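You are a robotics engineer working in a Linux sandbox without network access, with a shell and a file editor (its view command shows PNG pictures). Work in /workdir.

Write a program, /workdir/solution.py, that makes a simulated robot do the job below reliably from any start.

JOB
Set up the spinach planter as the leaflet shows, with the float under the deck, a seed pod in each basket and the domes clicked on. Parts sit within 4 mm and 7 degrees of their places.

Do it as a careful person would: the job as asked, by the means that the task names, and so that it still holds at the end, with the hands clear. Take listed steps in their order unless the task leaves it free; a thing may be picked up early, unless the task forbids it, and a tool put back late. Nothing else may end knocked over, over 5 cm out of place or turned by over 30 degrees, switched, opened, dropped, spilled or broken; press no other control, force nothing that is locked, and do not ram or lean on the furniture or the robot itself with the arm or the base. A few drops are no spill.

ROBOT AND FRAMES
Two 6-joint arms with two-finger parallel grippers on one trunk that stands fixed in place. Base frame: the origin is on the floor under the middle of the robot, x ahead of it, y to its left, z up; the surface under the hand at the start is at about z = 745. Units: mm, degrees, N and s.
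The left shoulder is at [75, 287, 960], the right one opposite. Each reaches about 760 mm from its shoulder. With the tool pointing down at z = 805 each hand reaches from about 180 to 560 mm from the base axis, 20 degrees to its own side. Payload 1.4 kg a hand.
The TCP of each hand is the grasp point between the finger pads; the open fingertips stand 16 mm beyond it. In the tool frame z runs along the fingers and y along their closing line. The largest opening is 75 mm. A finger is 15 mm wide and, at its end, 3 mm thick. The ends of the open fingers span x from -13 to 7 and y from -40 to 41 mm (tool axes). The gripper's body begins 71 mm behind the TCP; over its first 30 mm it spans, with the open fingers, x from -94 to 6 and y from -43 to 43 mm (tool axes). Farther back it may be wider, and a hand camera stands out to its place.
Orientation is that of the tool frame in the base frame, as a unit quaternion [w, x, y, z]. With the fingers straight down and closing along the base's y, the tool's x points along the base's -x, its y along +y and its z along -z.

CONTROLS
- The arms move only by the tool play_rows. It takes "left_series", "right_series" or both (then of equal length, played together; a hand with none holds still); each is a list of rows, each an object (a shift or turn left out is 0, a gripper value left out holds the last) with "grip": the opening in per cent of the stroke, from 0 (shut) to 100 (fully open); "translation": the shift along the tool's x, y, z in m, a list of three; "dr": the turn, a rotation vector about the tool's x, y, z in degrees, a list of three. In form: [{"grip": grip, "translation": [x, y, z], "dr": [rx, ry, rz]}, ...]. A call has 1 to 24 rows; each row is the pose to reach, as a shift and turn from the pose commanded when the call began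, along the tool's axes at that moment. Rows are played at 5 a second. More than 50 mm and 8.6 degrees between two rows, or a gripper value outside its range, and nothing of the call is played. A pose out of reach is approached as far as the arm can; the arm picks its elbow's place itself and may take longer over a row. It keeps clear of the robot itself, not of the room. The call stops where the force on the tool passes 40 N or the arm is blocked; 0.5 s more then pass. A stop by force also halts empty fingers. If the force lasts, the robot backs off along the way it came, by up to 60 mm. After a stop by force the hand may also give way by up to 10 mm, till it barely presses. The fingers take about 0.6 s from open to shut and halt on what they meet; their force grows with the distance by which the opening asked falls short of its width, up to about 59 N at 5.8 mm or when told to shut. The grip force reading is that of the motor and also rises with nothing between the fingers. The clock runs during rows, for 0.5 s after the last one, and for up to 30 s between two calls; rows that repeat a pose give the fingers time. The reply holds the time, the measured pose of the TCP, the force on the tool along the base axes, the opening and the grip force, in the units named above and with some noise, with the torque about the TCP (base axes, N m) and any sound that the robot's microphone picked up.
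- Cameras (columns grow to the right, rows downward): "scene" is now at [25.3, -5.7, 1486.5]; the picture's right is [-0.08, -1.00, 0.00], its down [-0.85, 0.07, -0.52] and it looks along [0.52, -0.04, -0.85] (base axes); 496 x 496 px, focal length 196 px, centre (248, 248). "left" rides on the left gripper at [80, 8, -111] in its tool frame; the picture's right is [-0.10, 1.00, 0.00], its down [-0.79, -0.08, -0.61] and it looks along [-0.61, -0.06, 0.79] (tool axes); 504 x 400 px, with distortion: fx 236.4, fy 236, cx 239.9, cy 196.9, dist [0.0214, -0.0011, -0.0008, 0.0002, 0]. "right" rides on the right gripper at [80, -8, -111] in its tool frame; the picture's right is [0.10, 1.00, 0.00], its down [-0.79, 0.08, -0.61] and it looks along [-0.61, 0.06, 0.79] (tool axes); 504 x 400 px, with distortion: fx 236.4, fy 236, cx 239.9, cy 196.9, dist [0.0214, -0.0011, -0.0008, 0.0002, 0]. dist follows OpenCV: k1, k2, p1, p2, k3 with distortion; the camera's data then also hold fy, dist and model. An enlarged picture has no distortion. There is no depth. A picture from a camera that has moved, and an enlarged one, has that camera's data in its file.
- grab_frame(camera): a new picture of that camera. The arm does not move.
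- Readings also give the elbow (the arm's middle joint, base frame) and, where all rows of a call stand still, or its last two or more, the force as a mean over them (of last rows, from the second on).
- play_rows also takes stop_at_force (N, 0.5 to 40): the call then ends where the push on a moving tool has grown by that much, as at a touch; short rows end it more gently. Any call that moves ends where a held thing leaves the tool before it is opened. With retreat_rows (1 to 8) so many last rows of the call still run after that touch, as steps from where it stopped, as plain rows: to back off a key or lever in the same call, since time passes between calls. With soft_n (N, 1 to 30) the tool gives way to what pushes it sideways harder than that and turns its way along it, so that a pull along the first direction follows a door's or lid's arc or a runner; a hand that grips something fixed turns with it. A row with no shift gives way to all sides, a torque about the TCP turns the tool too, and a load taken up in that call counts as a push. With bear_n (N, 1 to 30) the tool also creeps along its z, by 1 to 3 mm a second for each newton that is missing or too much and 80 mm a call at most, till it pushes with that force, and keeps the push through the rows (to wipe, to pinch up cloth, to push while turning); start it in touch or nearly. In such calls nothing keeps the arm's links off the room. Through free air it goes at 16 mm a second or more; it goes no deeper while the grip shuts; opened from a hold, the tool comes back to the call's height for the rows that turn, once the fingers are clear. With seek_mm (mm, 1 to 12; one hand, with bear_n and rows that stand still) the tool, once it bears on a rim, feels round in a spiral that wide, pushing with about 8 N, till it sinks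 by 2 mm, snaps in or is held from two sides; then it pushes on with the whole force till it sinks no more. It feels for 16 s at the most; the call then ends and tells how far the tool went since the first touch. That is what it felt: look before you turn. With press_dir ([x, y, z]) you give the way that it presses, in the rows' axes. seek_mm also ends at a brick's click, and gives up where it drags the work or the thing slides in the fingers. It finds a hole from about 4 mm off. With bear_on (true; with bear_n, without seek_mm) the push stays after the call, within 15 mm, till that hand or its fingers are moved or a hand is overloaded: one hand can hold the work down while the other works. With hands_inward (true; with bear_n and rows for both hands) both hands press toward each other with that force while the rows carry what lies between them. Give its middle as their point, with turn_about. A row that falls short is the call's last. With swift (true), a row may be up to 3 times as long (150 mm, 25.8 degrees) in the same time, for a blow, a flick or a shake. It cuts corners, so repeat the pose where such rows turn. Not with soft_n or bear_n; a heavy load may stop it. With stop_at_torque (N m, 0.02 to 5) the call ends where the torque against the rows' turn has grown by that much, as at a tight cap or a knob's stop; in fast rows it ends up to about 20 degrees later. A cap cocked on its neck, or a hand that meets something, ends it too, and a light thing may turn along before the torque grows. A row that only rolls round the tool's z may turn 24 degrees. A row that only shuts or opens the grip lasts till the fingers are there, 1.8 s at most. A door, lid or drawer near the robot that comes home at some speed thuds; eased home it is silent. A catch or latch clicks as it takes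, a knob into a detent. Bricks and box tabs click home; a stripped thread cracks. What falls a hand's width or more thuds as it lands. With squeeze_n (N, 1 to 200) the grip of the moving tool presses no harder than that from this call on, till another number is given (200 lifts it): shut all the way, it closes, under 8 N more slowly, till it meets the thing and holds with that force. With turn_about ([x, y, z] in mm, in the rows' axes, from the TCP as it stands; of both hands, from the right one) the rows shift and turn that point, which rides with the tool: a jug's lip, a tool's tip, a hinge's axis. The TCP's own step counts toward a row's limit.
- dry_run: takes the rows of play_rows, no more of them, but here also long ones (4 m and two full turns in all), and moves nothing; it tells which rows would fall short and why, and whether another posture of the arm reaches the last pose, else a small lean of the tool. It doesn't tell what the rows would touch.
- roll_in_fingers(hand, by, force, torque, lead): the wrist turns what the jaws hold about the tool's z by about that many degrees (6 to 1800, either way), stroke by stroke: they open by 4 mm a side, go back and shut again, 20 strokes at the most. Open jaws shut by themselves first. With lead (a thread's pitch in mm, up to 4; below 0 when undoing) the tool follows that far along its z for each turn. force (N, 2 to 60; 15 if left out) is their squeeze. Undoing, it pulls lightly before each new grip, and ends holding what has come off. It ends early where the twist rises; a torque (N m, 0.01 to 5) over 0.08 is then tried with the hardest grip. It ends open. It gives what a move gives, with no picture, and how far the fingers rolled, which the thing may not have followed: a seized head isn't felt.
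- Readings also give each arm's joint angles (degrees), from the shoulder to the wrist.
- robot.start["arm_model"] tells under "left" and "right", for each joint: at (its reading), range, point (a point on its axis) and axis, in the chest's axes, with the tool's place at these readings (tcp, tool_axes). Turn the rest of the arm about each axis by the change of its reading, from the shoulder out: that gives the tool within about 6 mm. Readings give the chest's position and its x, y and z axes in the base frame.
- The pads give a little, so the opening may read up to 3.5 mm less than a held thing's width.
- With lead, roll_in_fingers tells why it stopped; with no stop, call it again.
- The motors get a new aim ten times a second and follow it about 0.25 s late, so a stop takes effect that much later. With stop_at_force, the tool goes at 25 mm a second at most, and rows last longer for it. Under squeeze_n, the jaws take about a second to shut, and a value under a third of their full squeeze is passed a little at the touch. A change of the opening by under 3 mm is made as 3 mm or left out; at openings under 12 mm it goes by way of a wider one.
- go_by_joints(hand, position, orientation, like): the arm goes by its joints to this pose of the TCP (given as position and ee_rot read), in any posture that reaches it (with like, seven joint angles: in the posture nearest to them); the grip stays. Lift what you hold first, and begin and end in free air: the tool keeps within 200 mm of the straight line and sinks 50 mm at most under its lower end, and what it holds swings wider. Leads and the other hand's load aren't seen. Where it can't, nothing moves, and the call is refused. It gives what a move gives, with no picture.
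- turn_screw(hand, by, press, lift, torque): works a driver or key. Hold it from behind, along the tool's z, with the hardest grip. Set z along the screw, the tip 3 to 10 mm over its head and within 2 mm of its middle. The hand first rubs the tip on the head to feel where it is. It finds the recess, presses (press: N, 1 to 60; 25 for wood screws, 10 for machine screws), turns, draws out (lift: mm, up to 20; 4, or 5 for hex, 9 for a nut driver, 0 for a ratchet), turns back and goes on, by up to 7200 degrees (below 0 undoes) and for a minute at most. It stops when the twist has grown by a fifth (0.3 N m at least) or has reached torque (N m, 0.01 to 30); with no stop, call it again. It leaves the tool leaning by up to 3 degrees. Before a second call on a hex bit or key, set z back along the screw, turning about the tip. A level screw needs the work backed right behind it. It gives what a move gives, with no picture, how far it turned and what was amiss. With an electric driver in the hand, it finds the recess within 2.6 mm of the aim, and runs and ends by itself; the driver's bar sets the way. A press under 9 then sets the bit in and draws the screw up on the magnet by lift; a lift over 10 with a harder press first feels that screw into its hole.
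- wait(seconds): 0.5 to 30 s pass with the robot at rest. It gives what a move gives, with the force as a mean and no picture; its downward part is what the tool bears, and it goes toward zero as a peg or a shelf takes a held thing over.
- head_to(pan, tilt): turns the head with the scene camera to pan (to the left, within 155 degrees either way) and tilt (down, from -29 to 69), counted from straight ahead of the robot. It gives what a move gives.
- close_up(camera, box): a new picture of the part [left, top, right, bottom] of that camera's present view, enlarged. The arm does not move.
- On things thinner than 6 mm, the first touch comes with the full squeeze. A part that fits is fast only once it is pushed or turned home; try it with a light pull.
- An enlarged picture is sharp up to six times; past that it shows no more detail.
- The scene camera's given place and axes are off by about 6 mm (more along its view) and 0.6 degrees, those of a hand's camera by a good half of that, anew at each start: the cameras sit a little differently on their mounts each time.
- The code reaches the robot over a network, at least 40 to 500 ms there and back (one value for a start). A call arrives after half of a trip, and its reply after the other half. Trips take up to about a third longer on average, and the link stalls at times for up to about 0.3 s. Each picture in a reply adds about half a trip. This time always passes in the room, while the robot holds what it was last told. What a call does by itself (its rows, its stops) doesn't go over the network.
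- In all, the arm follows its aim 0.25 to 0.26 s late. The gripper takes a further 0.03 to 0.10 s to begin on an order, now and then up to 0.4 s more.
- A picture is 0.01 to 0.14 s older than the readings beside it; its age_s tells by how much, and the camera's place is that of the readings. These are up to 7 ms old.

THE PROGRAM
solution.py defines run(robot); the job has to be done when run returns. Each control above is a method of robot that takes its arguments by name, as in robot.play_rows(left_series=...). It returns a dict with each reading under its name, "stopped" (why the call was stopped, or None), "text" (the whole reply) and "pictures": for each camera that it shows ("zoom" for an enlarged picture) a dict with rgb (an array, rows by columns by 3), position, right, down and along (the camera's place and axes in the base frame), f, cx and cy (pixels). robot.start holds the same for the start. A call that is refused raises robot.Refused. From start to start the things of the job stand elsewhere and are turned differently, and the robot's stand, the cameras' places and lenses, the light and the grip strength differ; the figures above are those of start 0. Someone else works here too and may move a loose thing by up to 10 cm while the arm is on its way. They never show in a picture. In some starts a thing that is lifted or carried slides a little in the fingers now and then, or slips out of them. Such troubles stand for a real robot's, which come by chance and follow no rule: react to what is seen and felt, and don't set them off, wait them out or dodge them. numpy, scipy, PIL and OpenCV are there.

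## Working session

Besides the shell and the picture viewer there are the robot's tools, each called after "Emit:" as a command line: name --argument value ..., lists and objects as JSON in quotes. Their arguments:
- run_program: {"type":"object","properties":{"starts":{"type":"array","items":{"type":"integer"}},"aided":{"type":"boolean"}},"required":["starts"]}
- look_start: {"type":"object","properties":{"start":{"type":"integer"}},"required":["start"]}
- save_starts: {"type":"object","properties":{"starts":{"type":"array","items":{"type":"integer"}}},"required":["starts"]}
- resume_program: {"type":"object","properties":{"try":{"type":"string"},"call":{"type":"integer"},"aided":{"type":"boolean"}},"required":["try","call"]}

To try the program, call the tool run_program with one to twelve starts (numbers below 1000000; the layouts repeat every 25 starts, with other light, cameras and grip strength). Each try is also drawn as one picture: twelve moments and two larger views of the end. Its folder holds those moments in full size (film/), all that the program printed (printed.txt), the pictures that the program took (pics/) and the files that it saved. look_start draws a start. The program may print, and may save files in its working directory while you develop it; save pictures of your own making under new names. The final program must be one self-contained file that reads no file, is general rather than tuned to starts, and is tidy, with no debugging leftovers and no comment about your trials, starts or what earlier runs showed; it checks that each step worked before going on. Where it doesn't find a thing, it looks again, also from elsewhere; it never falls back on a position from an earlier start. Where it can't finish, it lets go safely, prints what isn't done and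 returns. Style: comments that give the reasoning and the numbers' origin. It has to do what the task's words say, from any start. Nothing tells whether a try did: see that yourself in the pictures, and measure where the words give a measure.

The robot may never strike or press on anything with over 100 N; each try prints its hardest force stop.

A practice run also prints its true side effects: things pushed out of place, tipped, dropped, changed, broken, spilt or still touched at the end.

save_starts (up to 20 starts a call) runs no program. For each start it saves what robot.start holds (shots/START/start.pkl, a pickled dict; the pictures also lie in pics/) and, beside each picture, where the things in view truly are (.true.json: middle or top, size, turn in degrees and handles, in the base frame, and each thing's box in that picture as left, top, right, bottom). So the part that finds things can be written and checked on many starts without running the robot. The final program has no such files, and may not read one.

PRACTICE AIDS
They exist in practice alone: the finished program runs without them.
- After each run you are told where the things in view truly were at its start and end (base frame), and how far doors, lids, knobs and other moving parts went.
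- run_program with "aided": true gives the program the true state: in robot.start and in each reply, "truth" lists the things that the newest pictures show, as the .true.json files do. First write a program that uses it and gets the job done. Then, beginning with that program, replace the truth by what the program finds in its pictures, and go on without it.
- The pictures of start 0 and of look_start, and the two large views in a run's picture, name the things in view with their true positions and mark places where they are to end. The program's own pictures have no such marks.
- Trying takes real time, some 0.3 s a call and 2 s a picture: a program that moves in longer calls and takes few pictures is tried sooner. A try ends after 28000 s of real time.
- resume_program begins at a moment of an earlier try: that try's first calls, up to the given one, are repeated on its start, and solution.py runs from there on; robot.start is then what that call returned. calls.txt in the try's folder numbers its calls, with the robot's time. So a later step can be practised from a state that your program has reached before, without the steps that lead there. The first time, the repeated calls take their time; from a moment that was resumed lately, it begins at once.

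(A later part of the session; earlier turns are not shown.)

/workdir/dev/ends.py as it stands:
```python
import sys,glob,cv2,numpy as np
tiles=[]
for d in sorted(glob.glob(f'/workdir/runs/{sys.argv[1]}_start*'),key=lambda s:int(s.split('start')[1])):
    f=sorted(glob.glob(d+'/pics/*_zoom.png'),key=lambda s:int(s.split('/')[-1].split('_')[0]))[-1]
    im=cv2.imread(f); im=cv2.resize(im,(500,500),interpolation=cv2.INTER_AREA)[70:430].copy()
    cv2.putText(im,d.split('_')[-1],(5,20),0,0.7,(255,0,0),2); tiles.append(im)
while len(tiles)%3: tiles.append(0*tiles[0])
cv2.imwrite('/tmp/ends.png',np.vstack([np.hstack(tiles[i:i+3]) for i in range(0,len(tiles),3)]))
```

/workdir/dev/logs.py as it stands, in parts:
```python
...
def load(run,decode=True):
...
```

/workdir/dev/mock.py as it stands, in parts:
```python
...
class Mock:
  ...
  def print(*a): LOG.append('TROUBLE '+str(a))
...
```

View /tmp/ends.png

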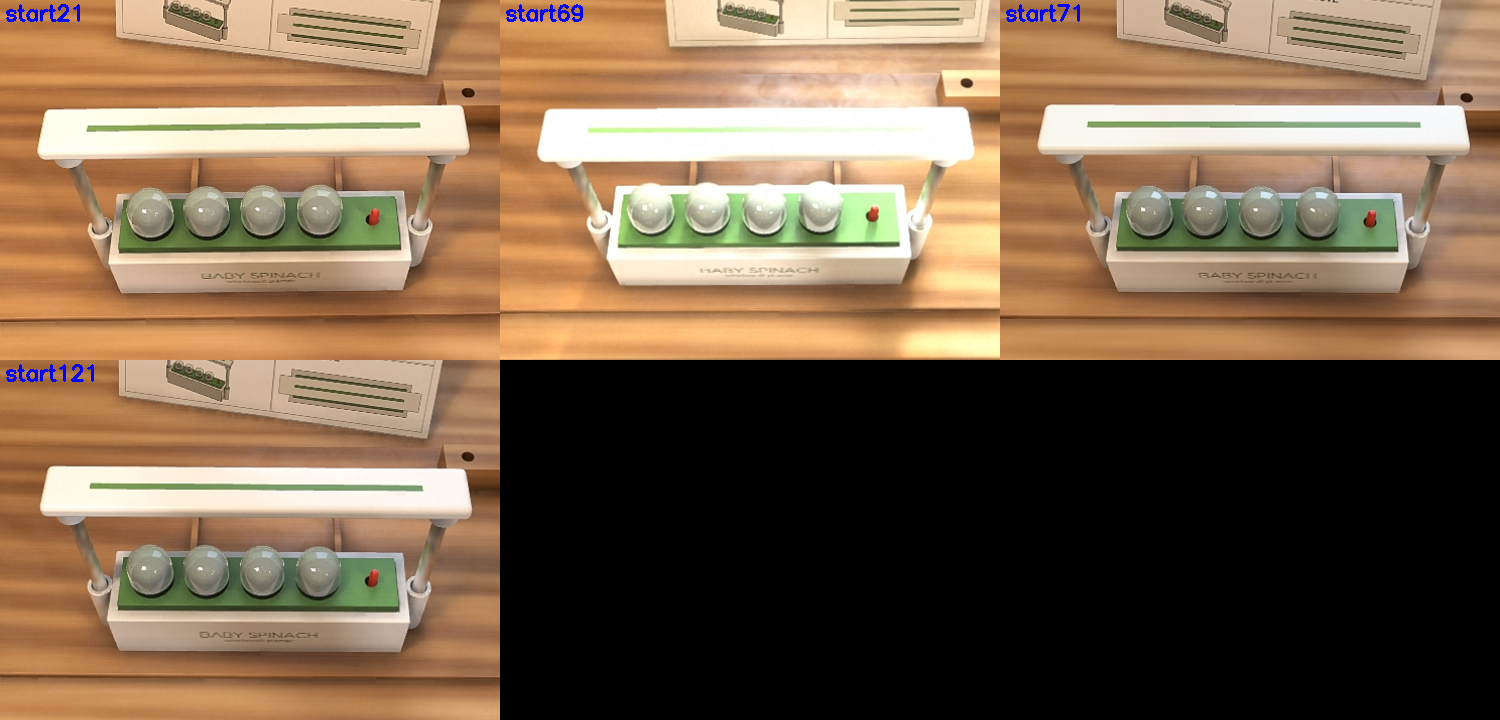

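Emit:
run_program --starts '[106,117,118,120,122,123,124,125,126,127,128,129]' --aided false

```text
start 106: the program ran to its end; ended at 1404 s after 811 calls; force stops 0; side effects: none; picture: runs/043_start106/film.png
truly, at the start (base frame, mm): water float middle [357.0, -180.0, 804.0], turned -68.0 degrees; planter deck middle [466.0, 70.0, 775.0], turned -90.0 degrees; net basket middle [288.0, 473.0, 772.0], turned -35.0 degrees; spinach seed pod middle [496.0, 352.0, 788.0], turned -27.0 degrees; net basket middle [273.0, 389.0, 772.0], turned -48.0 degrees; spinach seed pod middle [531.0, 490.0, 776.0], turned 12.0 degrees; net basket middle [647.0, 367.0, 762.0], turned 78.0 degrees; net basket middle [373.0, 302.0, 784.0], turned 96.0 degrees; spinach seed pod middle [494.0, 413.0, 788.0], turned 176.0 degrees; lamp post middle [566.0, -178.0, 857.0], turned -90.0 degrees; lamp post middle [566.0, -252.0, 857.0], turned -90.0 degrees; grow light bar middle [561.0, 70.0, 776.0], turned -90.0 degrees; grow dome middle [295.0, -323.0, 768.0], turned -108.0 degrees; grow dome middle [431.0, -250.0, 774.0], turned 128.0 degrees; grow dome middle [537.0, -331.0, 768.0], turned 67.0 degrees; grow dome middle [415.0, -351.0, 762.0], turned 42.0 degrees
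truly, at the end (base frame, mm): water float middle [365.0, -45.0, 808.0], turned -84.0 degrees; planter deck middle [366.0, 71.0, 827.0], turned -90.0 degrees; net basket middle [365.0, 11.0, 822.0], turned -77.0 degrees; spinach seed pod middle [365.0, 177.0, 830.0], turned 5.0 degrees; net basket middle [367.0, 67.0, 822.0], turned -75.0 degrees; spinach seed pod middle [368.0, 67.0, 830.0], turned -75.0 degrees; net basket middle [365.0, 177.0, 822.0], turned 7.0 degrees; spinach seed pod middle [367.0, 124.0, 830.0], turned -28.0 degrees; net basket middle [367.0, 123.0, 822.0], turned 48.0 degrees; spinach seed pod middle [365.0, 11.0, 830.0], turned 162.0 degrees; lamp post middle [366.0, -94.0, 877.0], turned -59.0 degrees; lamp post middle [366.0, 234.0, 877.0], turned -74.0 degrees; grow light bar middle [366.0, 70.0, 972.0], turned -90.0 degrees; grow dome middle [365.0, 11.0, 861.0], turned 147.0 degrees; grow dome middle [367.0, 67.0, 861.0], turned 143.0 degrees; grow dome middle [365.0, 177.0, 861.0], turned -169.0 degrees
the dome sits askew in the fingers; trying again
the dome sits askew in the fingers; trying again
the dome sits askew in the fingers; trying again
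The planter is set up.

start 117: the program ran to its end; ended at 1236 s after 642 calls; force stops 0; side effects: none; picture: runs/043_start117/film.png
truly, at the start (base frame, mm): water float middle [539.0, -551.0, 792.0], turned 33.0 degrees; planter deck middle [466.0, -130.0, 775.0], turned -90.0 degrees; net basket middle [468.0, 286.0, 772.0], turned -63.0 degrees; spinach seed pod middle [509.0, 92.0, 788.0], turned 46.0 degrees; net basket middle [306.0, 214.0, 784.0], turned 41.0 degrees; spinach seed pod middle [529.0, 278.0, 776.0], turned -43.0 degrees; net basket middle [611.0, 248.0, 784.0], turned 75.0 degrees; spinach seed pod middle [337.0, 107.0, 788.0], turned -104.0 degrees; net basket middle [389.0, 249.0, 784.0], turned -179.0 degrees; spinach seed pod middle [541.0, 205.0, 788.0], turned -157.0 degrees; lamp post middle [566.0, -378.0, 857.0], turned -90.0 degrees; lamp post middle [566.0, -452.0, 857.0], turned -90.0 degrees; grow light bar middle [561.0, -130.0, 776.0], turned -90.0 degrees; grow dome middle [484.0, -433.0, 774.0], turned 175.0 degrees; grow dome middle [303.0, -525.0, 768.0], turned -156.0 degrees; grow dome middle [378.0, -412.0, 774.0], turned 75.0 degrees
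truly, at the end (base frame, mm): water float middle [365.0, -245.0, 808.0], turned -4.0 degrees; planter deck middle [365.0, -131.0, 827.0], turned -90.0 degrees; net basket middle [364.0, -193.0, 822.0], turned -105.0 degrees; spinach seed pod middle [365.0, -80.0, 830.0], turned 16.0 degrees; net basket middle [365.0, -80.0, 822.0], turned 30.0 degrees; spinach seed pod middle [364.0, -134.0, 830.0], turned -88.0 degrees; net basket middle [365.0, -23.0, 822.0], turned 31.0 degrees; spinach seed pod middle [364.0, -192.0, 830.0], turned -117.0 degrees; net basket middle [365.0, -135.0, 822.0], turned 151.0 degrees; spinach seed pod middle [365.0, -22.0, 830.0], turned 174.0 degrees; lamp post middle [366.0, 34.0, 877.0], turned -31.0 degrees; lamp post middle [366.0, -294.0, 877.0], turned -105.0 degrees; grow light bar middle [365.0, -130.0, 972.0], turned -90.0 degrees; grow dome middle [365.0, -135.0, 861.0], turned -123.0 degrees; grow dome middle [364.0, -193.0, 861.0], turned -90.0 degrees; grow dome middle [365.0, -80.0, 861.0], turned 103.0 degrees
The planter is set up.

start 118: the program ran to its end; ended at 1065 s after 646 calls; force stops 0; side effects: none; picture: runs/043_start118/film.png
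truly, at the start (base frame, mm): water float middle [397.0, -392.0, 792.0], turned -155.0 degrees; planter deck middle [466.0, 20.0, 775.0], turned -90.0 degrees; net basket middle [407.0, 265.0, 784.0], turned 34.0 degrees; spinach seed pod middle [638.0, 344.0, 776.0], turned -63.0 degrees; net basket middle [310.0, 398.0, 784.0], turned 30.0 degrees; spinach seed pod middle [561.0, 295.0, 788.0], turned -63.0 degrees; net basket middle [390.0, 435.0, 772.0], turned -44.0 degrees; spinach seed pod middle [418.0, 349.0, 788.0], turned 130.0 degrees; net basket middle [535.0, 431.0, 762.0], turned -52.0 degrees; spinach seed pod middle [508.0, 327.0, 788.0], turned -70.0 degrees; lamp post middle [566.0, -228.0, 857.0], turned -90.0 degrees; lamp post middle [566.0, -302.0, 857.0], turned -90.0 degrees; grow light bar middle [561.0, 20.0, 776.0], turned -90.0 degrees; grow dome middle [341.0, -225.0, 774.0], turned -90.0 degrees; grow dome middle [520.0, -372.0, 770.0], turned -166.0 degrees; grow dome middle [306.0, -300.0, 774.0], turned 30.0 degrees
truly, at the end (base frame, mm): water float middle [365.0, -95.0, 808.0], turned -125.0 degrees; planter deck middle [367.0, 21.0, 827.0], turned -90.0 degrees; net basket middle [367.0, 71.0, 822.0], turned 3.0 degrees; spinach seed pod middle [368.0, 128.0, 830.0], turned -124.0 degrees; net basket middle [367.0, 15.0, 822.0], turned 0.0 degrees; spinach seed pod middle [367.0, 71.0, 830.0], turned -154.0 degrees; net basket middle [368.0, -41.0, 822.0], turned -75.0 degrees; spinach seed pod middle [367.0, -41.0, 830.0], turned 114.0 degrees; net basket middle [367.0, 128.0, 822.0], turned 121.0 degrees; spinach seed pod middle [367.0, 14.0, 830.0], turned -116.0 degrees; lamp post middle [366.0, -144.0, 877.0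], turned -60.0 degrees; lamp post middle [366.0, 184.0, 877.0], turned -30.0 degrees; grow light bar middle [366.0, 19.0, 972.0], turned -90.0 degrees; grow dome middle [367.0, 15.0, 861.0], turned 93.0 degrees; grow dome middle [368.0, -41.0, 861.0], turned -121.0 degrees; grow dome middle [367.0, 128.0, 861.0], turned 43.0 degrees
The planter is set up.

start 120: the program ran to its end; ended at 1020 s after 689 calls; force stops 0; side effects: none; picture: runs/043_start120/film.png
truly, at the start (base frame, mm): water float middle [580.0, -350.0, 804.0], turned -88.0 degrees; planter deck middle [466.0, 20.0, 775.0], turned -90.0 degrees; net basket middle [310.0, 257.0, 784.0], turned 111.0 degrees; spinach seed pod middle [540.0, 360.0, 788.0], turned -5.0 degrees; net basket middle [505.0, 275.0, 784.0], turned 100.0 degrees; spinach seed pod middle [581.0, 420.0, 776.0], turned 86.0 degrees; net basket middle [378.0, 251.0, 784.0], turned 163.0 degrees; spinach seed pod middle [653.0, 363.0, 757.0], turned 89.0 degrees; net basket middle [419.0, 416.0, 772.0], turned 32.0 degrees; spinach seed pod middle [482.0, 411.0, 776.0], turned 114.0 degrees; lamp post middle [566.0, -228.0, 857.0], turned -90.0 degrees; lamp post middle [566.0, -302.0, 857.0], turned -90.0 degrees; grow light bar middle [561.0, 20.0, 776.0], turned -90.0 degrees; grow dome middle [511.0, -350.0, 774.0], turned -127.0 degrees; grow dome middle [398.0, -302.0, 774.0], turned -100.0 degrees; grow dome middle [339.0, -379.0, 768.0], turned -17.0 degrees
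truly, at the end (base frame, mm): water float middle [365.0, -94.0, 808.0], turned -29.0 degrees; planter deck middle [367.0, 21.0, 827.0], turned -90.0 degrees; net basket middle [367.0, 72.0, 822.0], turned 96.0 degrees; spinach seed pod middle [368.0, 17.0, 830.0], turned -65.0 degrees; net basket middle [367.0, 17.0, 822.0], turned 74.0 degrees; spinach seed pod middle [366.0, 72.0, 830.0], turned 7.0 degrees; net basket middle [365.0, 129.0, 822.0], turned 137.0 degrees; spinach seed pod middle [365.0, 129.0, 830.0], turned 4.0 degrees; net basket middle [367.0, -40.0, 822.0], turned -119.0 degrees; spinach seed pod middle [368.0, -41.0, 830.0], turned 113.0 degrees; lamp post middle [366.0, -144.0, 877.0], turned -59.0 degrees; lamp post middle [366.0, 184.0, 877.0], turned -30.0 degrees; grow light bar middle [366.0, 21.0, 972.0], turned -90.0 degrees; grow dome middle [367.0, 72.0, 861.0], turned -100.0 degrees; grow dome middle [365.0, 129.0, 861.0], turned -84.0 degrees; grow dome middle [367.0, 17.0, 861.0], turned -167.0 degrees
the dome sits askew in the fingers; trying again
The planter is set up.

start 122: the program ran to its end; ended at 1111 s after 731 calls; force stops 0; side effects: none; picture: runs/043_start122/film.png
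truly, at the start (base frame, mm): water float middle [552.0, -348.0, 804.0], turned -20.0 degrees; planter deck middle [516.0, -30.0, 775.0], turned -90.0 degrees; net basket middle [690.0, 324.0, 772.0], turned -88.0 degrees; spinach seed pod middle [409.0, 229.0, 788.0], turned -166.0 degrees; net basket middle [529.0, 386.0, 772.0], turned -40.0 degrees; spinach seed pod middle [612.0, 277.0, 788.0], turned 166.0 degrees; net basket middle [354.0, 216.0, 784.0], turned -99.0 degrees; spinach seed pod middle [538.0, 273.0, 788.0], turned 92.0 degrees; net basket middle [384.0, 306.0, 784.0], turned 34.0 degrees; spinach seed pod middle [499.0, 224.0, 788.0], turned -42.0 degrees; lamp post middle [616.0, -278.0, 857.0], turned -90.0 degrees; lamp post middle [616.0, -352.0, 857.0], turned -90.0 degrees; grow light bar middle [611.0, -30.0, 776.0], turned -90.0 degrees; grow dome middle [462.0, -425.0, 769.0], turned -100.0 degrees; grow dome middle [372.0, -327.0, 774.0], turned 17.0 degrees; grow dome middle [451.0, -297.0, 774.0], turned -88.0 degrees
truly, at the end (base frame, mm): water float middle [416.0, -146.0, 808.0], turned 26.0 degrees; planter deck middle [416.0, -29.0, 827.0], turned -90.0 degrees; net basket middle [417.0, 23.0, 822.0], turned 165.0 degrees; spinach seed pod middle [416.0, -36.0, 830.0], turned -150.0 degrees; net basket middle [417.0, -91.0, 822.0], turned -72.0 degrees; spinach seed pod middle [418.0, 78.0, 830.0], turned 62.0 degrees; net basket middle [416.0, -35.0, 822.0], turned 156.0 degrees; spinach seed pod middle [417.0, -91.0, 830.0], turned -164.0 degrees; net basket middle [417.0, 78.0, 822.0], turned 74.0 degrees; spinach seed pod middle [418.0, 23.0, 830.0], turned -42.0 degrees; lamp post middle [416.0, -194.0, 877.0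], turned -89.0 degrees; lamp post middle [416.0, 134.0, 877.0], turned -58.0 degrees; grow light bar middle [416.0, -30.0, 972.0], turned -90.0 degrees; grow dome middle [416.0, -35.0, 861.0], turned -55.0 degrees; grow dome middle [417.0, 78.0, 861.0], turned -13.0 degrees; grow dome middle [417.0, 23.0, 861.0], turned -91.0 degrees
the basket is not where it was seen; trying again
no place for the hands to pass the basket; trying again
The planter is set up.

start 123: the program ran to its end; ended at 1121 s after 638 calls; force stops 0; side effects: none; picture: runs/043_start123/film.png
truly, at the start (base frame, mm): water float middle [430.0, -275.0, 804.0], turned -133.0 degrees; planter deck middle [416.0, -30.0, 775.0], turned -90.0 degrees; net basket middle [308.0, 364.0, 772.0], turned -122.0 degrees; spinach seed pod middle [364.0, 289.0, 788.0], turned 152.0 degrees; net basket middle [391.0, 365.0, 772.0], turned -94.0 degrees; spinach seed pod middle [589.0, 239.0, 776.0], turned 91.0 degrees; net basket middle [287.0, 289.0, 784.0], turned 8.0 degrees; spinach seed pod middle [427.0, 204.0, 788.0], turned -125.0 degrees; spinach seed pod middle [474.0, 387.0, 757.0], turned 176.0 degrees; lamp post middle [516.0, -278.0, 857.0], turned -90.0 degrees; lamp post middle [516.0, -352.0, 857.0], turned -90.0 degrees; grow light bar middle [511.0, -30.0, 776.0], turned -90.0 degrees; grow dome middle [385.0, -439.0, 762.0], turned -83.0 degrees; grow dome middle [264.0, -430.0, 768.0], turned -33.0 degrees; grow dome middle [479.0, -431.0, 768.0], turned -116.0 degrees; grow dome middle [266.0, -311.0, 774.0], turned 174.0 degrees
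truly, at the end (base frame, mm): water float middle [315.0, -146.0, 808.0], turned -103.0 degrees; planter deck middle [315.0, -29.0, 827.0], turned -90.0 degrees; net basket middle [315.0, -91.0, 822.0], turned -151.0 degrees; spinach seed pod middle [314.0, -91.0, 830.0], turned 137.0 degrees; net basket middle [315.0, -33.0, 822.0], turned -129.0 degrees; spinach seed pod middle [314.0, 23.0, 830.0], turned 30.0 degrees; net basket middle [315.0, 22.0, 822.0], turned -24.0 degrees; spinach seed pod middle [315.0, -33.0, 830.0], turned -139.0 degrees; net basket middle [315.0, 77.0, 822.0], turned 15.0 degrees; spinach seed pod middle [315.0, 77.0, 830.0], turned -9.0 degrees; lamp post middle [316.0, -194.0, 877.0], turned -60.0 degrees; lamp post middle [316.0, 134.0, 877.0], turned -29.0 degrees; grow light bar middle [316.0, -30.0, 972.0], turned -90.0 degrees; grow dome middle [315.0, 22.0, 861.0], turned -54.0 degrees; grow dome middle [315.0, -91.0, 861.0], turned 11.0 degrees; grow dome middle [315.0, 77.0, 861.0], turned 0.0 degrees
The planter is set up.

start 124: the program ran to its end; ended at 1037 s after 649 calls; force stops 0; side effects: none; picture: runs/043_start124/film.png
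truly, at the start (base frame, mm): water float middle [531.0, -495.0, 792.0], turned 167.0 degrees; planter deck middle [516.0, -80.0, 775.0], turned -90.0 degrees; net basket middle [359.0, 148.0, 784.0], turned -173.0 degrees; spinach seed pod middle [571.0, 168.0, 788.0], turned 50.0 degrees; net basket middle [364.0, 251.0, 784.0], turned 126.0 degrees; spinach seed pod middle [577.0, 243.0, 788.0], turned -163.0 degrees; net basket middle [467.0, 165.0, 784.0], turned -56.0 degrees; spinach seed pod middle [640.0, 185.0, 788.0], turned 50.0 degrees; net basket middle [640.0, 257.0, 784.0], turned -121.0 degrees; spinach seed pod middle [492.0, 327.0, 776.0], turned 34.0 degrees; lamp post middle [616.0, -328.0, 857.0], turned -90.0 degrees; grow light bar middle [619.0, -118.0, 776.0], turned -98.0 degrees; grow dome middle [447.0, -348.0, 774.0], turned 72.0 degrees; grow dome middle [394.0, -482.0, 768.0], turned 51.0 degrees; grow dome middle [580.0, -532.0, 762.0], turned 90.0 degrees; grow dome middle [489.0, -433.0, 774.0], turned 176.0 degrees
truly, at the end (base frame, mm): water float middle [416.0, -196.0, 808.0], turned 137.0 degrees; planter deck middle [417.0, -80.0, 827.0], turned -90.0 degrees; net basket middle [417.0, -142.0, 822.0], turned -170.0 degrees; spinach seed pod middle [417.0, -29.0, 830.0], turned 35.0 degrees; net basket middle [417.0, -86.0, 822.0], turned 125.0 degrees; spinach seed pod middle [417.0, -85.0, 830.0], turned 93.0 degrees; net basket middle [418.0, -29.0, 822.0], turned -55.0 degrees; spinach seed pod middle [417.0, 27.0, 830.0], turned -25.0 degrees; net basket middle [417.0, 27.0, 822.0], turned 150.0 degrees; spinach seed pod middle [417.0, -142.0, 830.0], turned 21.0 degrees; lamp post middle [416.0, -244.0, 877.0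], turned -60.0 degrees; lamp post middle [416.0, 84.0, 877.0], turned -15.0 degrees; grow light bar middle [415.0, -80.0, 972.0], turned -90.0 degrees; grow dome middle [417.0, -86.0, 861.0], turned 73.0 degrees; grow dome middle [417.0, 27.0, 861.0], turned -158.0 degrees; grow dome middle [417.0, -142.0, 861.0], turned 74.0 degrees
The planter is set up.

start 125: the program ran to its end; ended at 1074 s after 641 calls; force stops 0; side effects: none; picture: runs/043_start125/film.png
truly, at the start (base frame, mm): water float middle [438.0, -433.0, 792.0], turned 54.0 degrees; planter deck middle [466.0, -30.0, 775.0], turned -90.0 degrees; net basket middle [419.0, 388.0, 772.0], turned 54.0 degrees; spinach seed pod middle [572.0, 224.0, 788.0], turned -98.0 degrees; net basket middle [373.0, 297.0, 784.0], turned 168.0 degrees; spinach seed pod middle [608.0, 366.0, 776.0], turned -117.0 degrees; net basket middle [343.0, 195.0, 784.0], turned -90.0 degrees; spinach seed pod middle [339.0, 361.0, 776.0], turned -12.0 degrees; net basket middle [437.0, 196.0, 784.0], turned 77.0 degrees; spinach seed pod middle [279.0, 240.0, 776.0], turned -165.0 degrees; lamp post middle [566.0, -278.0, 857.0], turned -90.0 degrees; lamp post middle [566.0, -352.0, 857.0], turned -90.0 degrees; grow light bar middle [580.0, -3.0, 776.0], turned 89.0 degrees; grow dome middle [432.0, -291.0, 774.0], turned 20.0 degrees; grow dome middle [325.0, -444.0, 762.0], turned 106.0 degrees; grow dome middle [326.0, -339.0, 774.0], turned 171.0 degrees
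truly, at the end (base frame, mm): water float middle [367.0, -146.0, 808.0], turned 83.0 degrees; planter deck middle [367.0, -29.0, 827.0], turned -90.0 degrees; net basket middle [367.0, -90.0, 822.0], turned 22.0 degrees; spinach seed pod middle [366.0, 20.0, 830.0], turned -141.0 degrees; net basket middle [367.0, -35.0, 822.0], turned 171.0 degrees; spinach seed pod middle [366.0, 79.0, 830.0], turned 154.0 degrees; net basket middle [366.0, 79.0, 822.0], turned -104.0 degrees; spinach seed pod middle [367.0, -90.0, 830.0], turned -42.0 degrees; net basket middle [366.0, 21.0, 822.0], turned 49.0 degrees; spinach seed pod middle [367.0, -34.0, 830.0], turned -169.0 degrees; lamp post middle [366.0, -194.0, 877.0], turned -90.0 degrees; lamp post middle [366.0, 134.0, 877.0], turned -31.0 degrees; grow light bar middle [366.0, -29.0, 972.0], turned 90.0 degrees; grow dome middle [367.0, -35.0, 861.0], turned 86.0 degrees; grow dome middle [366.0, 79.0, 861.0], turned -135.0 degrees; grow dome middle [366.0, 21.0, 861.0], turned -143.0 degrees
The planter is set up.

start 126: the program ran to its end; ended at 1172 s after 717 calls; force stops 0; side effects: none; picture: runs/043_start126/film.png
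truly, at the start (base frame, mm): water float middle [424.0, -336.0, 792.0], turned 156.0 degrees; planter deck middle [466.0, 70.0, 775.0], turned -90.0 degrees; net basket middle [529.0, 492.0, 763.0], turned -179.0 degrees; spinach seed pod middle [284.0, 402.0, 776.0], turned -180.0 degrees; net basket middle [358.0, 413.0, 784.0], turned -20.0 degrees; spinach seed pod middle [538.0, 388.0, 788.0], turned -124.0 degrees; net basket middle [410.0, 329.0, 784.0], turned -102.0 degrees; net basket middle [454.0, 477.0, 762.0], turned -42.0 degrees; spinach seed pod middle [608.0, 425.0, 788.0], turned 85.0 degrees; lamp post middle [566.0, -178.0, 857.0], turned -90.0 degrees; lamp post middle [566.0, -252.0, 857.0], turned -90.0 degrees; grow light bar middle [561.0, 70.0, 776.0], turned -90.0 degrees; grow dome middle [574.0, -332.0, 768.0], turned 127.0 degrees; grow dome middle [317.0, -331.0, 768.0], turned 14.0 degrees; grow dome middle [387.0, -262.0, 774.0], turned 177.0 degrees; grow dome middle [494.0, -303.0, 774.0], turned -137.0 degrees
truly, at the end (base frame, mm): water float middle [366.0, -46.0, 808.0], turned 158.0 degrees; planter deck middle [366.0, 71.0, 827.0], turned -90.0 degrees; net basket middle [366.0, 179.0, 822.0], turned 15.0 degrees; spinach seed pod middle [366.0, 9.0, 830.0], turned 135.0 degrees; net basket middle [366.0, 9.0, 822.0], turned -64.0 degrees; spinach seed pod middle [366.0, 67.0, 830.0], turned 177.0 degrees; net basket middle [365.0, 66.0, 822.0], turned -131.0 degrees; spinach seed pod middle [366.0, 122.0, 830.0], turned 115.0 degrees; net basket middle [367.0, 122.0, 822.0], turned 122.0 degrees; spinach seed pod middle [366.0, 178.0, 830.0], turned 118.0 degrees; lamp post middle [366.0, -94.0, 877.0], turned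 -59.0 degrees; lamp post middle [366.0, 234.0, 877.0], turned -59.0 degrees; grow light bar middle [366.0, 71.0, 972.0], turned -90.0 degrees; grow dome middle [366.0, 9.0, 861.0], turned -160.0 degrees; grow dome middle [367.0, 122.0, 861.0], turned 155.0 degrees; grow dome middle [365.0, 66.0, 861.0], turned -168.0 degrees
the dome is not where it was seen; trying again
The planter is set up.

start 127: the program ran to its end; ended at 1246 s after 680 calls; force stops 0; side effects: none; picture: runs/043_start127/film.png
truly, at the start (base frame, mm): water float middle [457.0, -468.0, 804.0], turned -14.0 degrees; planter deck middle [416.0, -130.0, 775.0], turned -90.0 degrees; net basket middle [247.0, 93.0, 784.0], turned -89.0 degrees; spinach seed pod middle [430.0, 139.0, 788.0], turned 127.0 degrees; net basket middle [294.0, 227.0, 784.0], turned -113.0 degrees; spinach seed pod middle [282.0, 287.0, 776.0], turned 10.0 degrees; net basket middle [227.0, 196.0, 772.0], turned -169.0 degrees; spinach seed pod middle [602.0, 148.0, 757.0], turned -117.0 degrees; net basket middle [307.0, 139.0, 784.0], turned 174.0 degrees; spinach seed pod middle [489.0, 232.0, 788.0], turned 51.0 degrees; lamp post middle [516.0, -378.0, 857.0], turned -90.0 degrees; lamp post middle [516.0, -452.0, 857.0], turned -90.0 degrees; grow light bar middle [505.0, -74.0, 776.0], turned -90.0 degrees; grow dome middle [291.0, -375.0, 774.0], turned -90.0 degrees; grow dome middle [279.0, -581.0, 762.0], turned 14.0 degrees; grow dome middle [391.0, -465.0, 774.0], turned 25.0 degrees
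truly, at the end (base frame, mm): water float middle [315.0, -245.0, 808.0], turned 75.0 degrees; planter deck middle [316.0, -129.0, 827.0], turned -90.0 degrees; net basket middle [315.0, -135.0, 822.0], turned -119.0 degrees; spinach seed pod middle [316.0, -190.0, 830.0], turned 67.0 degrees; net basket middle [315.0, -78.0, 822.0], turned -148.0 degrees; spinach seed pod middle [315.0, -134.0, 830.0], turned 23.0 degrees; net basket middle [315.0, -22.0, 822.0], turned 171.0 degrees; spinach seed pod middle [315.0, -23.0, 830.0], turned 146.0 degrees; net basket middle [316.0, -191.0, 822.0], turned -156.0 degrees; spinach seed pod middle [315.0, -78.0, 830.0], turned 51.0 degrees; lamp post middle [316.0, -294.0, 877.0], turned -57.0 degrees; lamp post middle [316.0, 34.0, 877.0], turned -14.0 degrees; grow light bar middle [316.0, -131.0, 972.0], turned -90.0 degrees; grow dome middle [315.0, -78.0, 861.0], turned -59.0 degrees; grow dome middle [316.0, -191.0, 861.0], turned 63.0 degrees; grow dome middle [315.0, -22.0, 861.0], turned 146.0 degrees
the dome is not seen where the fingers should have it; trying again
The planter is set up.

start 128: the program ran to its end; ended at 1118 s after 663 calls; force stops 0; side effects: none; picture: runs/043_start128/film.png
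truly, at the start (base frame, mm): water float middle [413.0, -335.0, 792.0], turned 29.0 degrees; planter deck middle [516.0, 70.0, 775.0], turned -90.0 degrees; net basket middle [432.0, 389.0, 784.0], turned 165.0 degrees; spinach seed pod middle [331.0, 359.0, 776.0], turned -87.0 degrees; net basket middle [558.0, 479.0, 772.0], turned -66.0 degrees; spinach seed pod middle [544.0, 362.0, 788.0], turned -52.0 degrees; net basket middle [645.0, 301.0, 784.0], turned -177.0 degrees; spinach seed pod middle [374.0, 367.0, 788.0], turned 67.0 degrees; net basket middle [374.0, 468.0, 772.0], turned -124.0 degrees; spinach seed pod middle [571.0, 300.0, 788.0], turned -170.0 degrees; lamp post middle [616.0, -178.0, 857.0], turned -90.0 degrees; lamp post middle [616.0, -252.0, 857.0], turned -90.0 degrees; grow light bar middle [611.0, 70.0, 776.0], turned -90.0 degrees; grow dome middle [543.0, -203.0, 774.0], turned 116.0 degrees; grow dome middle [427.0, -260.0, 774.0], turned -36.0 degrees; grow dome middle [471.0, -175.0, 774.0], turned -90.0 degrees
truly, at the end (base frame, mm): water float middle [416.0, -46.0, 808.0], turned 44.0 degrees; planter deck middle [417.0, 70.0, 827.0], turned -90.0 degrees; net basket middle [416.0, 65.0, 822.0], turned 120.0 degrees; spinach seed pod middle [417.0, 65.0, 830.0], turned -117.0 degrees; net basket middle [417.0, 121.0, 822.0], turned -141.0 degrees; spinach seed pod middle [416.0, 121.0, 830.0], turned -140.0 degrees; net basket middle [418.0, 178.0, 822.0], turned 105.0 degrees; spinach seed pod middle [416.0, 9.0, 830.0], turned 98.0 degrees; net basket middle [416.0, 10.0, 822.0], turned -153.0 degrees; spinach seed pod middle [418.0, 177.0, 830.0], turned -169.0 degrees; lamp post middle [416.0, -94.0, 877.0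], turned -60.0 degrees; lamp post middle [416.0, 234.0, 877.0], turned -105.0 degrees; grow light bar middle [416.0, 70.0, 972.0], turned -90.0 degrees; grow dome middle [416.0, 10.0, 861.0], turned -65.0 degrees; grow dome middle [417.0, 121.0, 861.0], turned -50.0 degrees; grow dome middle [416.0, 65.0, 861.0], turned -91.0 degrees
The planter is set up.

start 129: the program ran to its end; ended at 1138 s after 660 calls; force stops 0; side effects: none; picture: runs/043_start129/film.png
truly, at the start (base frame, mm): water float middle [259.0, -390.0, 804.0], turned -28.0 degrees; planter deck middle [416.0, -130.0, 775.0], turned -90.0 degrees; net basket middle [375.0, 123.0, 784.0], turned 139.0 degrees; spinach seed pod middle [231.0, 230.0, 776.0], turned 19.0 degrees; net basket middle [323.0, 220.0, 784.0], turned 120.0 degrees; spinach seed pod middle [549.0, 277.0, 776.0], turned 8.0 degrees; net basket middle [539.0, 124.0, 784.0], turned 97.0 degrees; spinach seed pod middle [450.0, 108.0, 788.0], turned 24.0 degrees; net basket middle [401.0, 279.0, 763.0], turned 6.0 degrees; spinach seed pod middle [259.0, 161.0, 788.0], turned -18.0 degrees; lamp post middle [516.0, -378.0, 857.0], turned -90.0 degrees; lamp post middle [516.0, -452.0, 857.0], turned -90.0 degrees; grow light bar middle [511.0, -130.0, 776.0], turned -90.0 degrees; grow dome middle [416.0, -532.0, 768.0], turned 157.0 degrees; grow dome middle [247.0, -502.0, 770.0], turned 140.0 degrees; grow dome middle [393.0, -384.0, 774.0], turned -89.0 degrees
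truly, at the end (base frame, mm): water float middle [316.0, -249.0, 808.0], turned -14.0 degrees; planter deck middle [318.0, -133.0, 827.0], turned -91.0 degrees; net basket middle [318.0, -194.0, 822.0], turned 137.0 degrees; spinach seed pod middle [319.0, -81.0, 830.0], turned 6.0 degrees; net basket middle [319.0, -137.0, 822.0], turned 104.0 degrees; spinach seed pod middle [320.0, -138.0, 830.0], turned -11.0 degrees; net basket middle [318.0, -82.0, 822.0], turned 47.0 degrees; spinach seed pod middle [319.0, -27.0, 830.0], turned -23.0 degrees; net basket middle [319.0, -26.0, 822.0], turned -167.0 degrees; spinach seed pod middle [317.0, -194.0, 830.0], turned -4.0 degrees; lamp post middle [322.0, 31.0, 877.0], turned -34.0 degrees; lamp post middle [316.0, -297.0, 877.0], turned -90.0 degrees; grow light bar middle [319.0, -132.0, 972.0], turned -91.0 degrees; grow dome middle [319.0, -137.0, 861.0], turned -158.0 degrees; grow dome middle [318.0, -82.0, 861.0], turned -130.0 degrees; grow dome middle [319.0, -26.0, 861.0], turned -46.0 degrees
the basket is no longer under the hand; trying again
The planter is set up.
```

```bash
cd /workdir && python3 dev/ends.py 043 && cmp solution.py /tmp/final_043.py && echo same
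```

```text
same
```

View /tmp/ends.png

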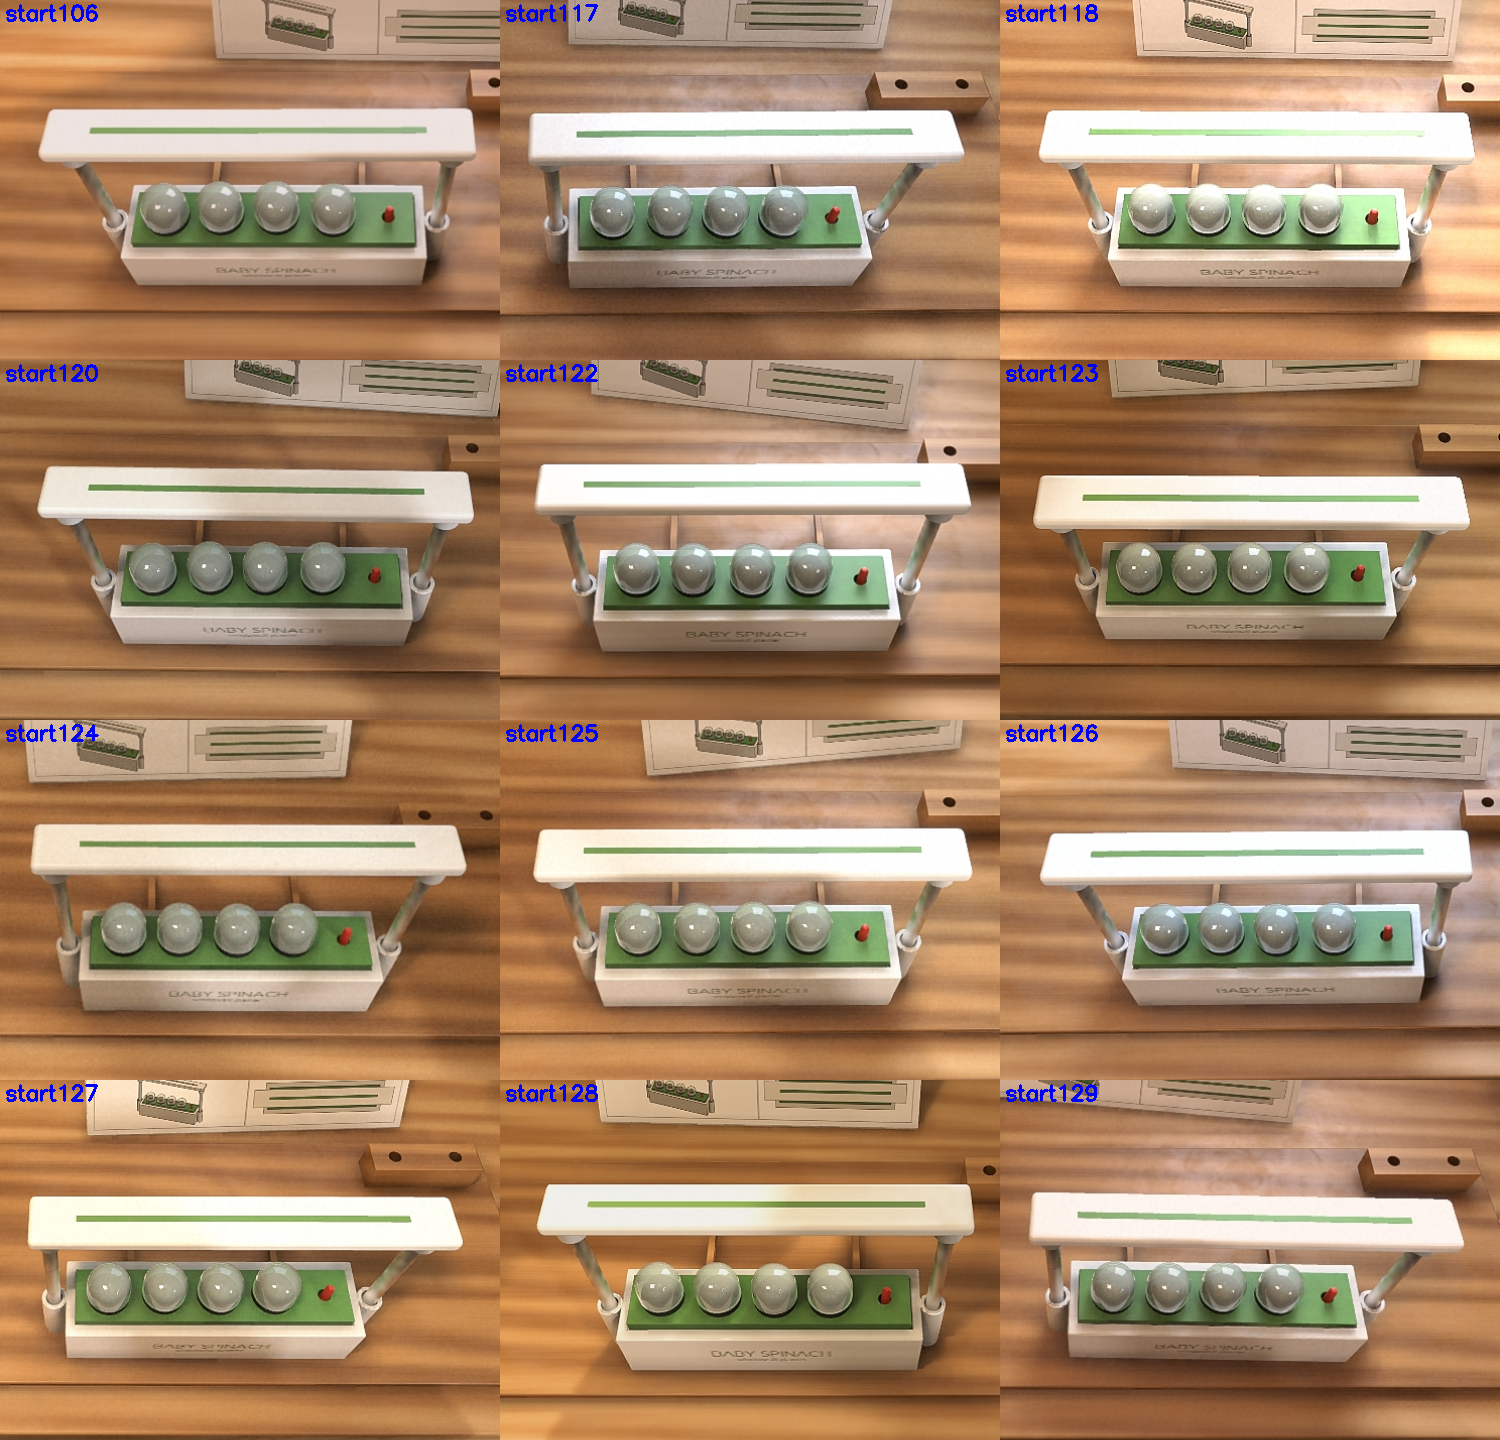

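```bash
cd /workdir && ls runs/043_start129 runs/043_start129/film; head -5 runs/043_start129/calls.txt | cut -c1-300; for d in runs/043_start*; do echo "$d clicks=$(grep -ci click $d/calls.txt) thud=$(grep -ci thud $d/calls.txt) left=$(grep -ci 'left the\|slip' $d/calls.txt)"; done; ls runs/043_start129/pics | wc -l
```

```text
runs/043_start129:
calls.txt
film
film.png
pics
printed.txt
solution.py

runs/043_start129/film:
00_0s.png
01_53s.png
02_97s.png
03_147s.png
04_205s.png
05_288s.png
06_357s.png
07_508s.png
08_696s.png
09_862s.png
10_1010s.png
11_1138s.png
1 5.1 s play_rows
2 9.6 s play_rows
3 11.0 s head_to
4 12.2 s wait
5 12.4 s grab_frame
runs/043_start106 clicks=0 thud=0 left=0
runs/043_start117 clicks=0 thud=0 left=0
runs/043_start118 clicks=0 thud=0 left=0
runs/043_start120 clicks=0 thud=0 left=0
runs/043_start122 clicks=0 thud=0 left=0
runs/043_start123 clicks=0 thud=0 left=0
runs/043_start124 clicks=0 thud=0 left=0
runs/043_start125 clicks=0 thud=0 left=0
runs/043_start126 clicks=0 thud=0 left=0
runs/043_start127 clicks=0 thud=0 left=0
runs/043_start128 clicks=0 thud=0 left=0
runs/043_start129 clicks=0 thud=0 left=0
502
```

View /workdir/runs/043_start129/film.png

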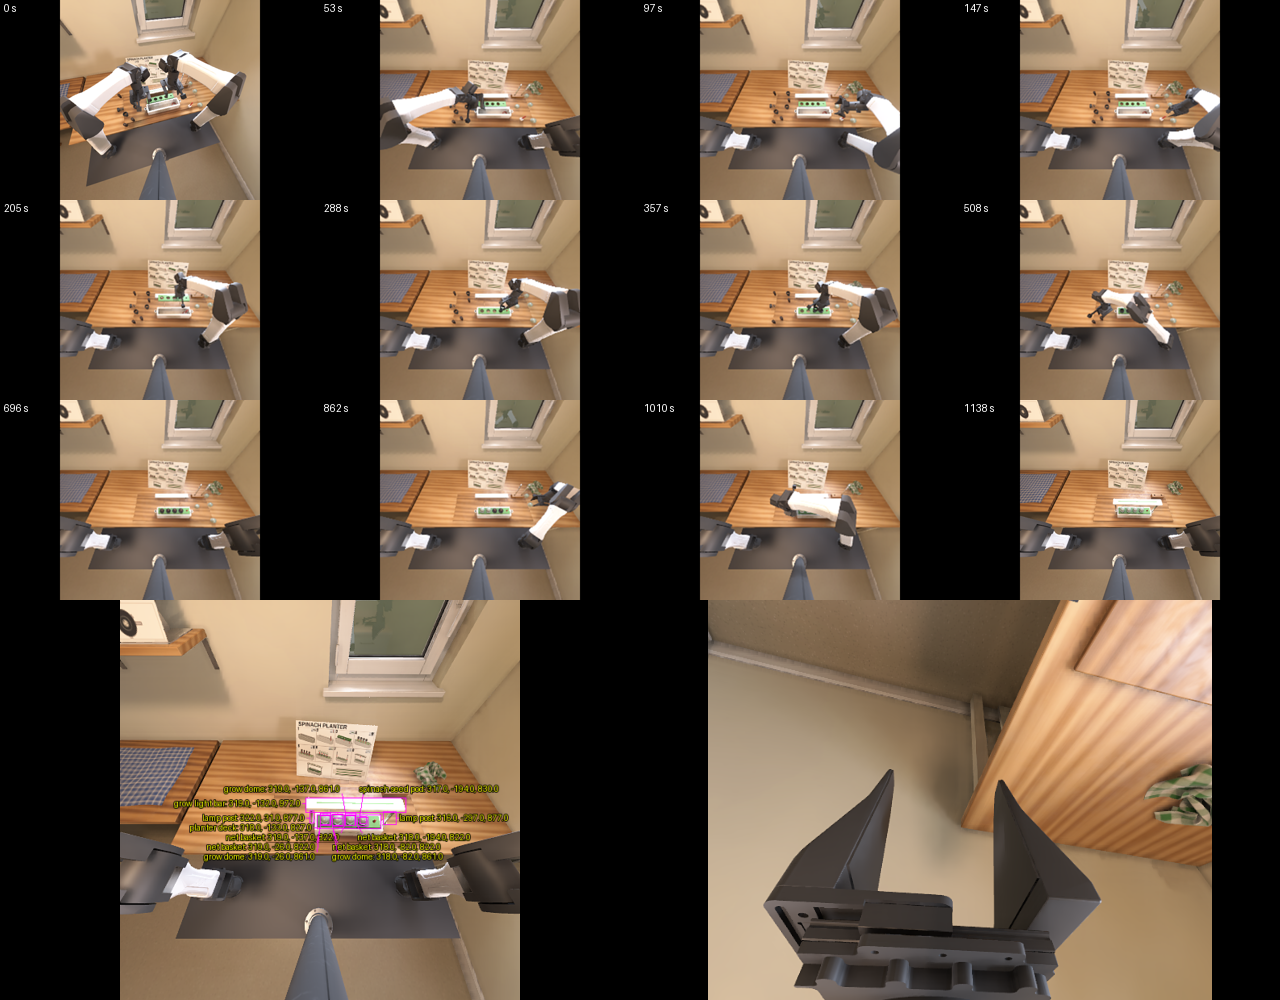

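```bash
cd /workdir && ls runs/043_start129/pics | grep png | awk -F_ '{print $2}' | sort | uniq -c; cat dev/ends.py; python3 - <<'E'
import glob, json, numpy as np
fs=sorted(glob.glob('runs/043_start129/pics/*.json'))
for f in fs[:6]+fs[-4:]:
    d=json.load(open(f)); print(f, {k:(np.round(v,2).tolist() if not isinstance(v,str) else v) for k,v in d.items()})
E
```

```text
     15 left.png
     30 right.png
      2 scene.png
    204 zoom.png
import sys,glob,cv2,numpy as np
tiles=[]
for d in sorted(glob.glob(f'/workdir/runs/{sys.argv[1]}_start*'),key=lambda s:int(s.split('start')[1])):
    f=sorted(glob.glob(d+'/pics/*_zoom.png'),key=lambda s:int(s.split('/')[-1].split('_')[0]))[-1]
    im=cv2.imread(f); im=cv2.resize(im,(500,500),interpolation=cv2.INTER_AREA)[70:430].copy()
    cv2.putText(im,d.split('_')[-1],(5,20),0,0.7,(255,0,0),2); tiles.append(im)
while len(tiles)%3: tiles.append(0*tiles[0])
cv2.imwrite('/tmp/ends.png',np.vstack([np.hstack(tiles[i:i+3]) for i in range(0,len(tiles),3)]))
runs/043_start129/pics/000_left.json {'position': [190.7, 37.9, 1111.9], 'right': [0.1, 0.99, -0.0], 'down': [0.78, -0.08, 0.62], 'along': [0.62, -0.07, -0.79], 'f': 236.4, 'cx': 239.9, 'cy': 196.9, 'fy': 236.0, 'dist': [0.02, -0.0, -0.0, 0.0, 0.0], 'model': 'radial', 'age_s': 0.1}
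runs/043_start129/pics/000_right.json {'position': [200.3, -187.8, 1132.8], 'right': [-0.1, 1.0, 0.01], 'down': [0.79, 0.07, 0.61], 'along': [0.61, 0.07, -0.79], 'f': 236.4, 'cx': 239.9, 'cy': 196.9, 'fy': 236.0, 'dist': [0.02, -0.0, -0.0, 0.0, 0.0], 'model': 'radial', 'age_s': 0.1}
runs/043_start129/pics/000_scene.json {'position': [20.4, -17.3, 1483.5], 'right': [-0.25, -0.97, 0.0], 'down': [-0.84, 0.22, -0.49], 'along': [0.47, -0.12, -0.87], 'f': 193.2, 'cx': 248.0, 'cy': 248.0, 'age_s': 0.1}
runs/043_start129/pics/007_scene.json {'position': [26.1, 0.1, 1487.0], 'right': [0.0, -1.0, 0.0], 'down': [-0.85, -0.0, -0.53], 'along': [0.53, 0.0, -0.85], 'f': 193.2, 'cx': 248.0, 'cy': 248.0, 'age_s': 0.09}
runs/043_start129/pics/008_zoom.json {'position': [26.1, 0.1, 1487.0], 'right': [0.0, -1.0, 0.0], 'down': [-0.85, -0.0, -0.53], 'along': [0.53, 0.0, -0.85], 'f': 454.1, 'cx': 232.7, 'cy': 235.1, 'age_s': 0.11}
runs/043_start129/pics/009_zoom.json {'position': [26.1, 0.1, 1487.0], 'right': [0.0, -1.0, 0.0], 'down': [-0.85, -0.0, -0.53], 'along': [0.53, 0.0, -0.85], 'f': 848.0, 'cx': 96.6, 'cy': 199.7, 'age_s': 0.1}
runs/043_start129/pics/702_zoom.json {'position': [26.1, 0.1, 1487.0], 'right': [0.0, -1.0, 0.0], 'down': [-0.85, -0.0, -0.53], 'along': [0.53, 0.0, -0.85], 'f': 665.4, 'cx': 91.3, 'cy': 192.9, 'age_s': 0.1}
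runs/043_start129/pics/706_zoom.json {'position': [26.1, 0.1, 1487.0], 'right': [0.0, -1.0, 0.0], 'down': [-0.85, -0.0, -0.53], 'along': [0.53, 0.0, -0.85], 'f': 674.8, 'cx': 90.8, 'cy': 192.1, 'age_s': 0.09}
runs/043_start129/pics/708_zoom.json {'position': [26.1, 0.1, 1487.0], 'right': [0.0, -1.0, 0.0], 'down': [-0.85, -0.0, -0.53], 'along': [0.53, 0.0, -0.85], 'f': 674.8, 'cx': 90.8, 'cy': 192.1, 'age_s': 0.09}
runs/043_start129/pics/714_zoom.json {'position': [26.1, 0.1, 1487.0], 'right': [0.0, -1.0, 0.0], 'down': [-0.85, -0.0, -0.53], 'along': [0.53, 0.0, -0.85], 'f': 674.8, 'cx': 90.8, 'cy': 192.1, 'age_s': 0.11}
```

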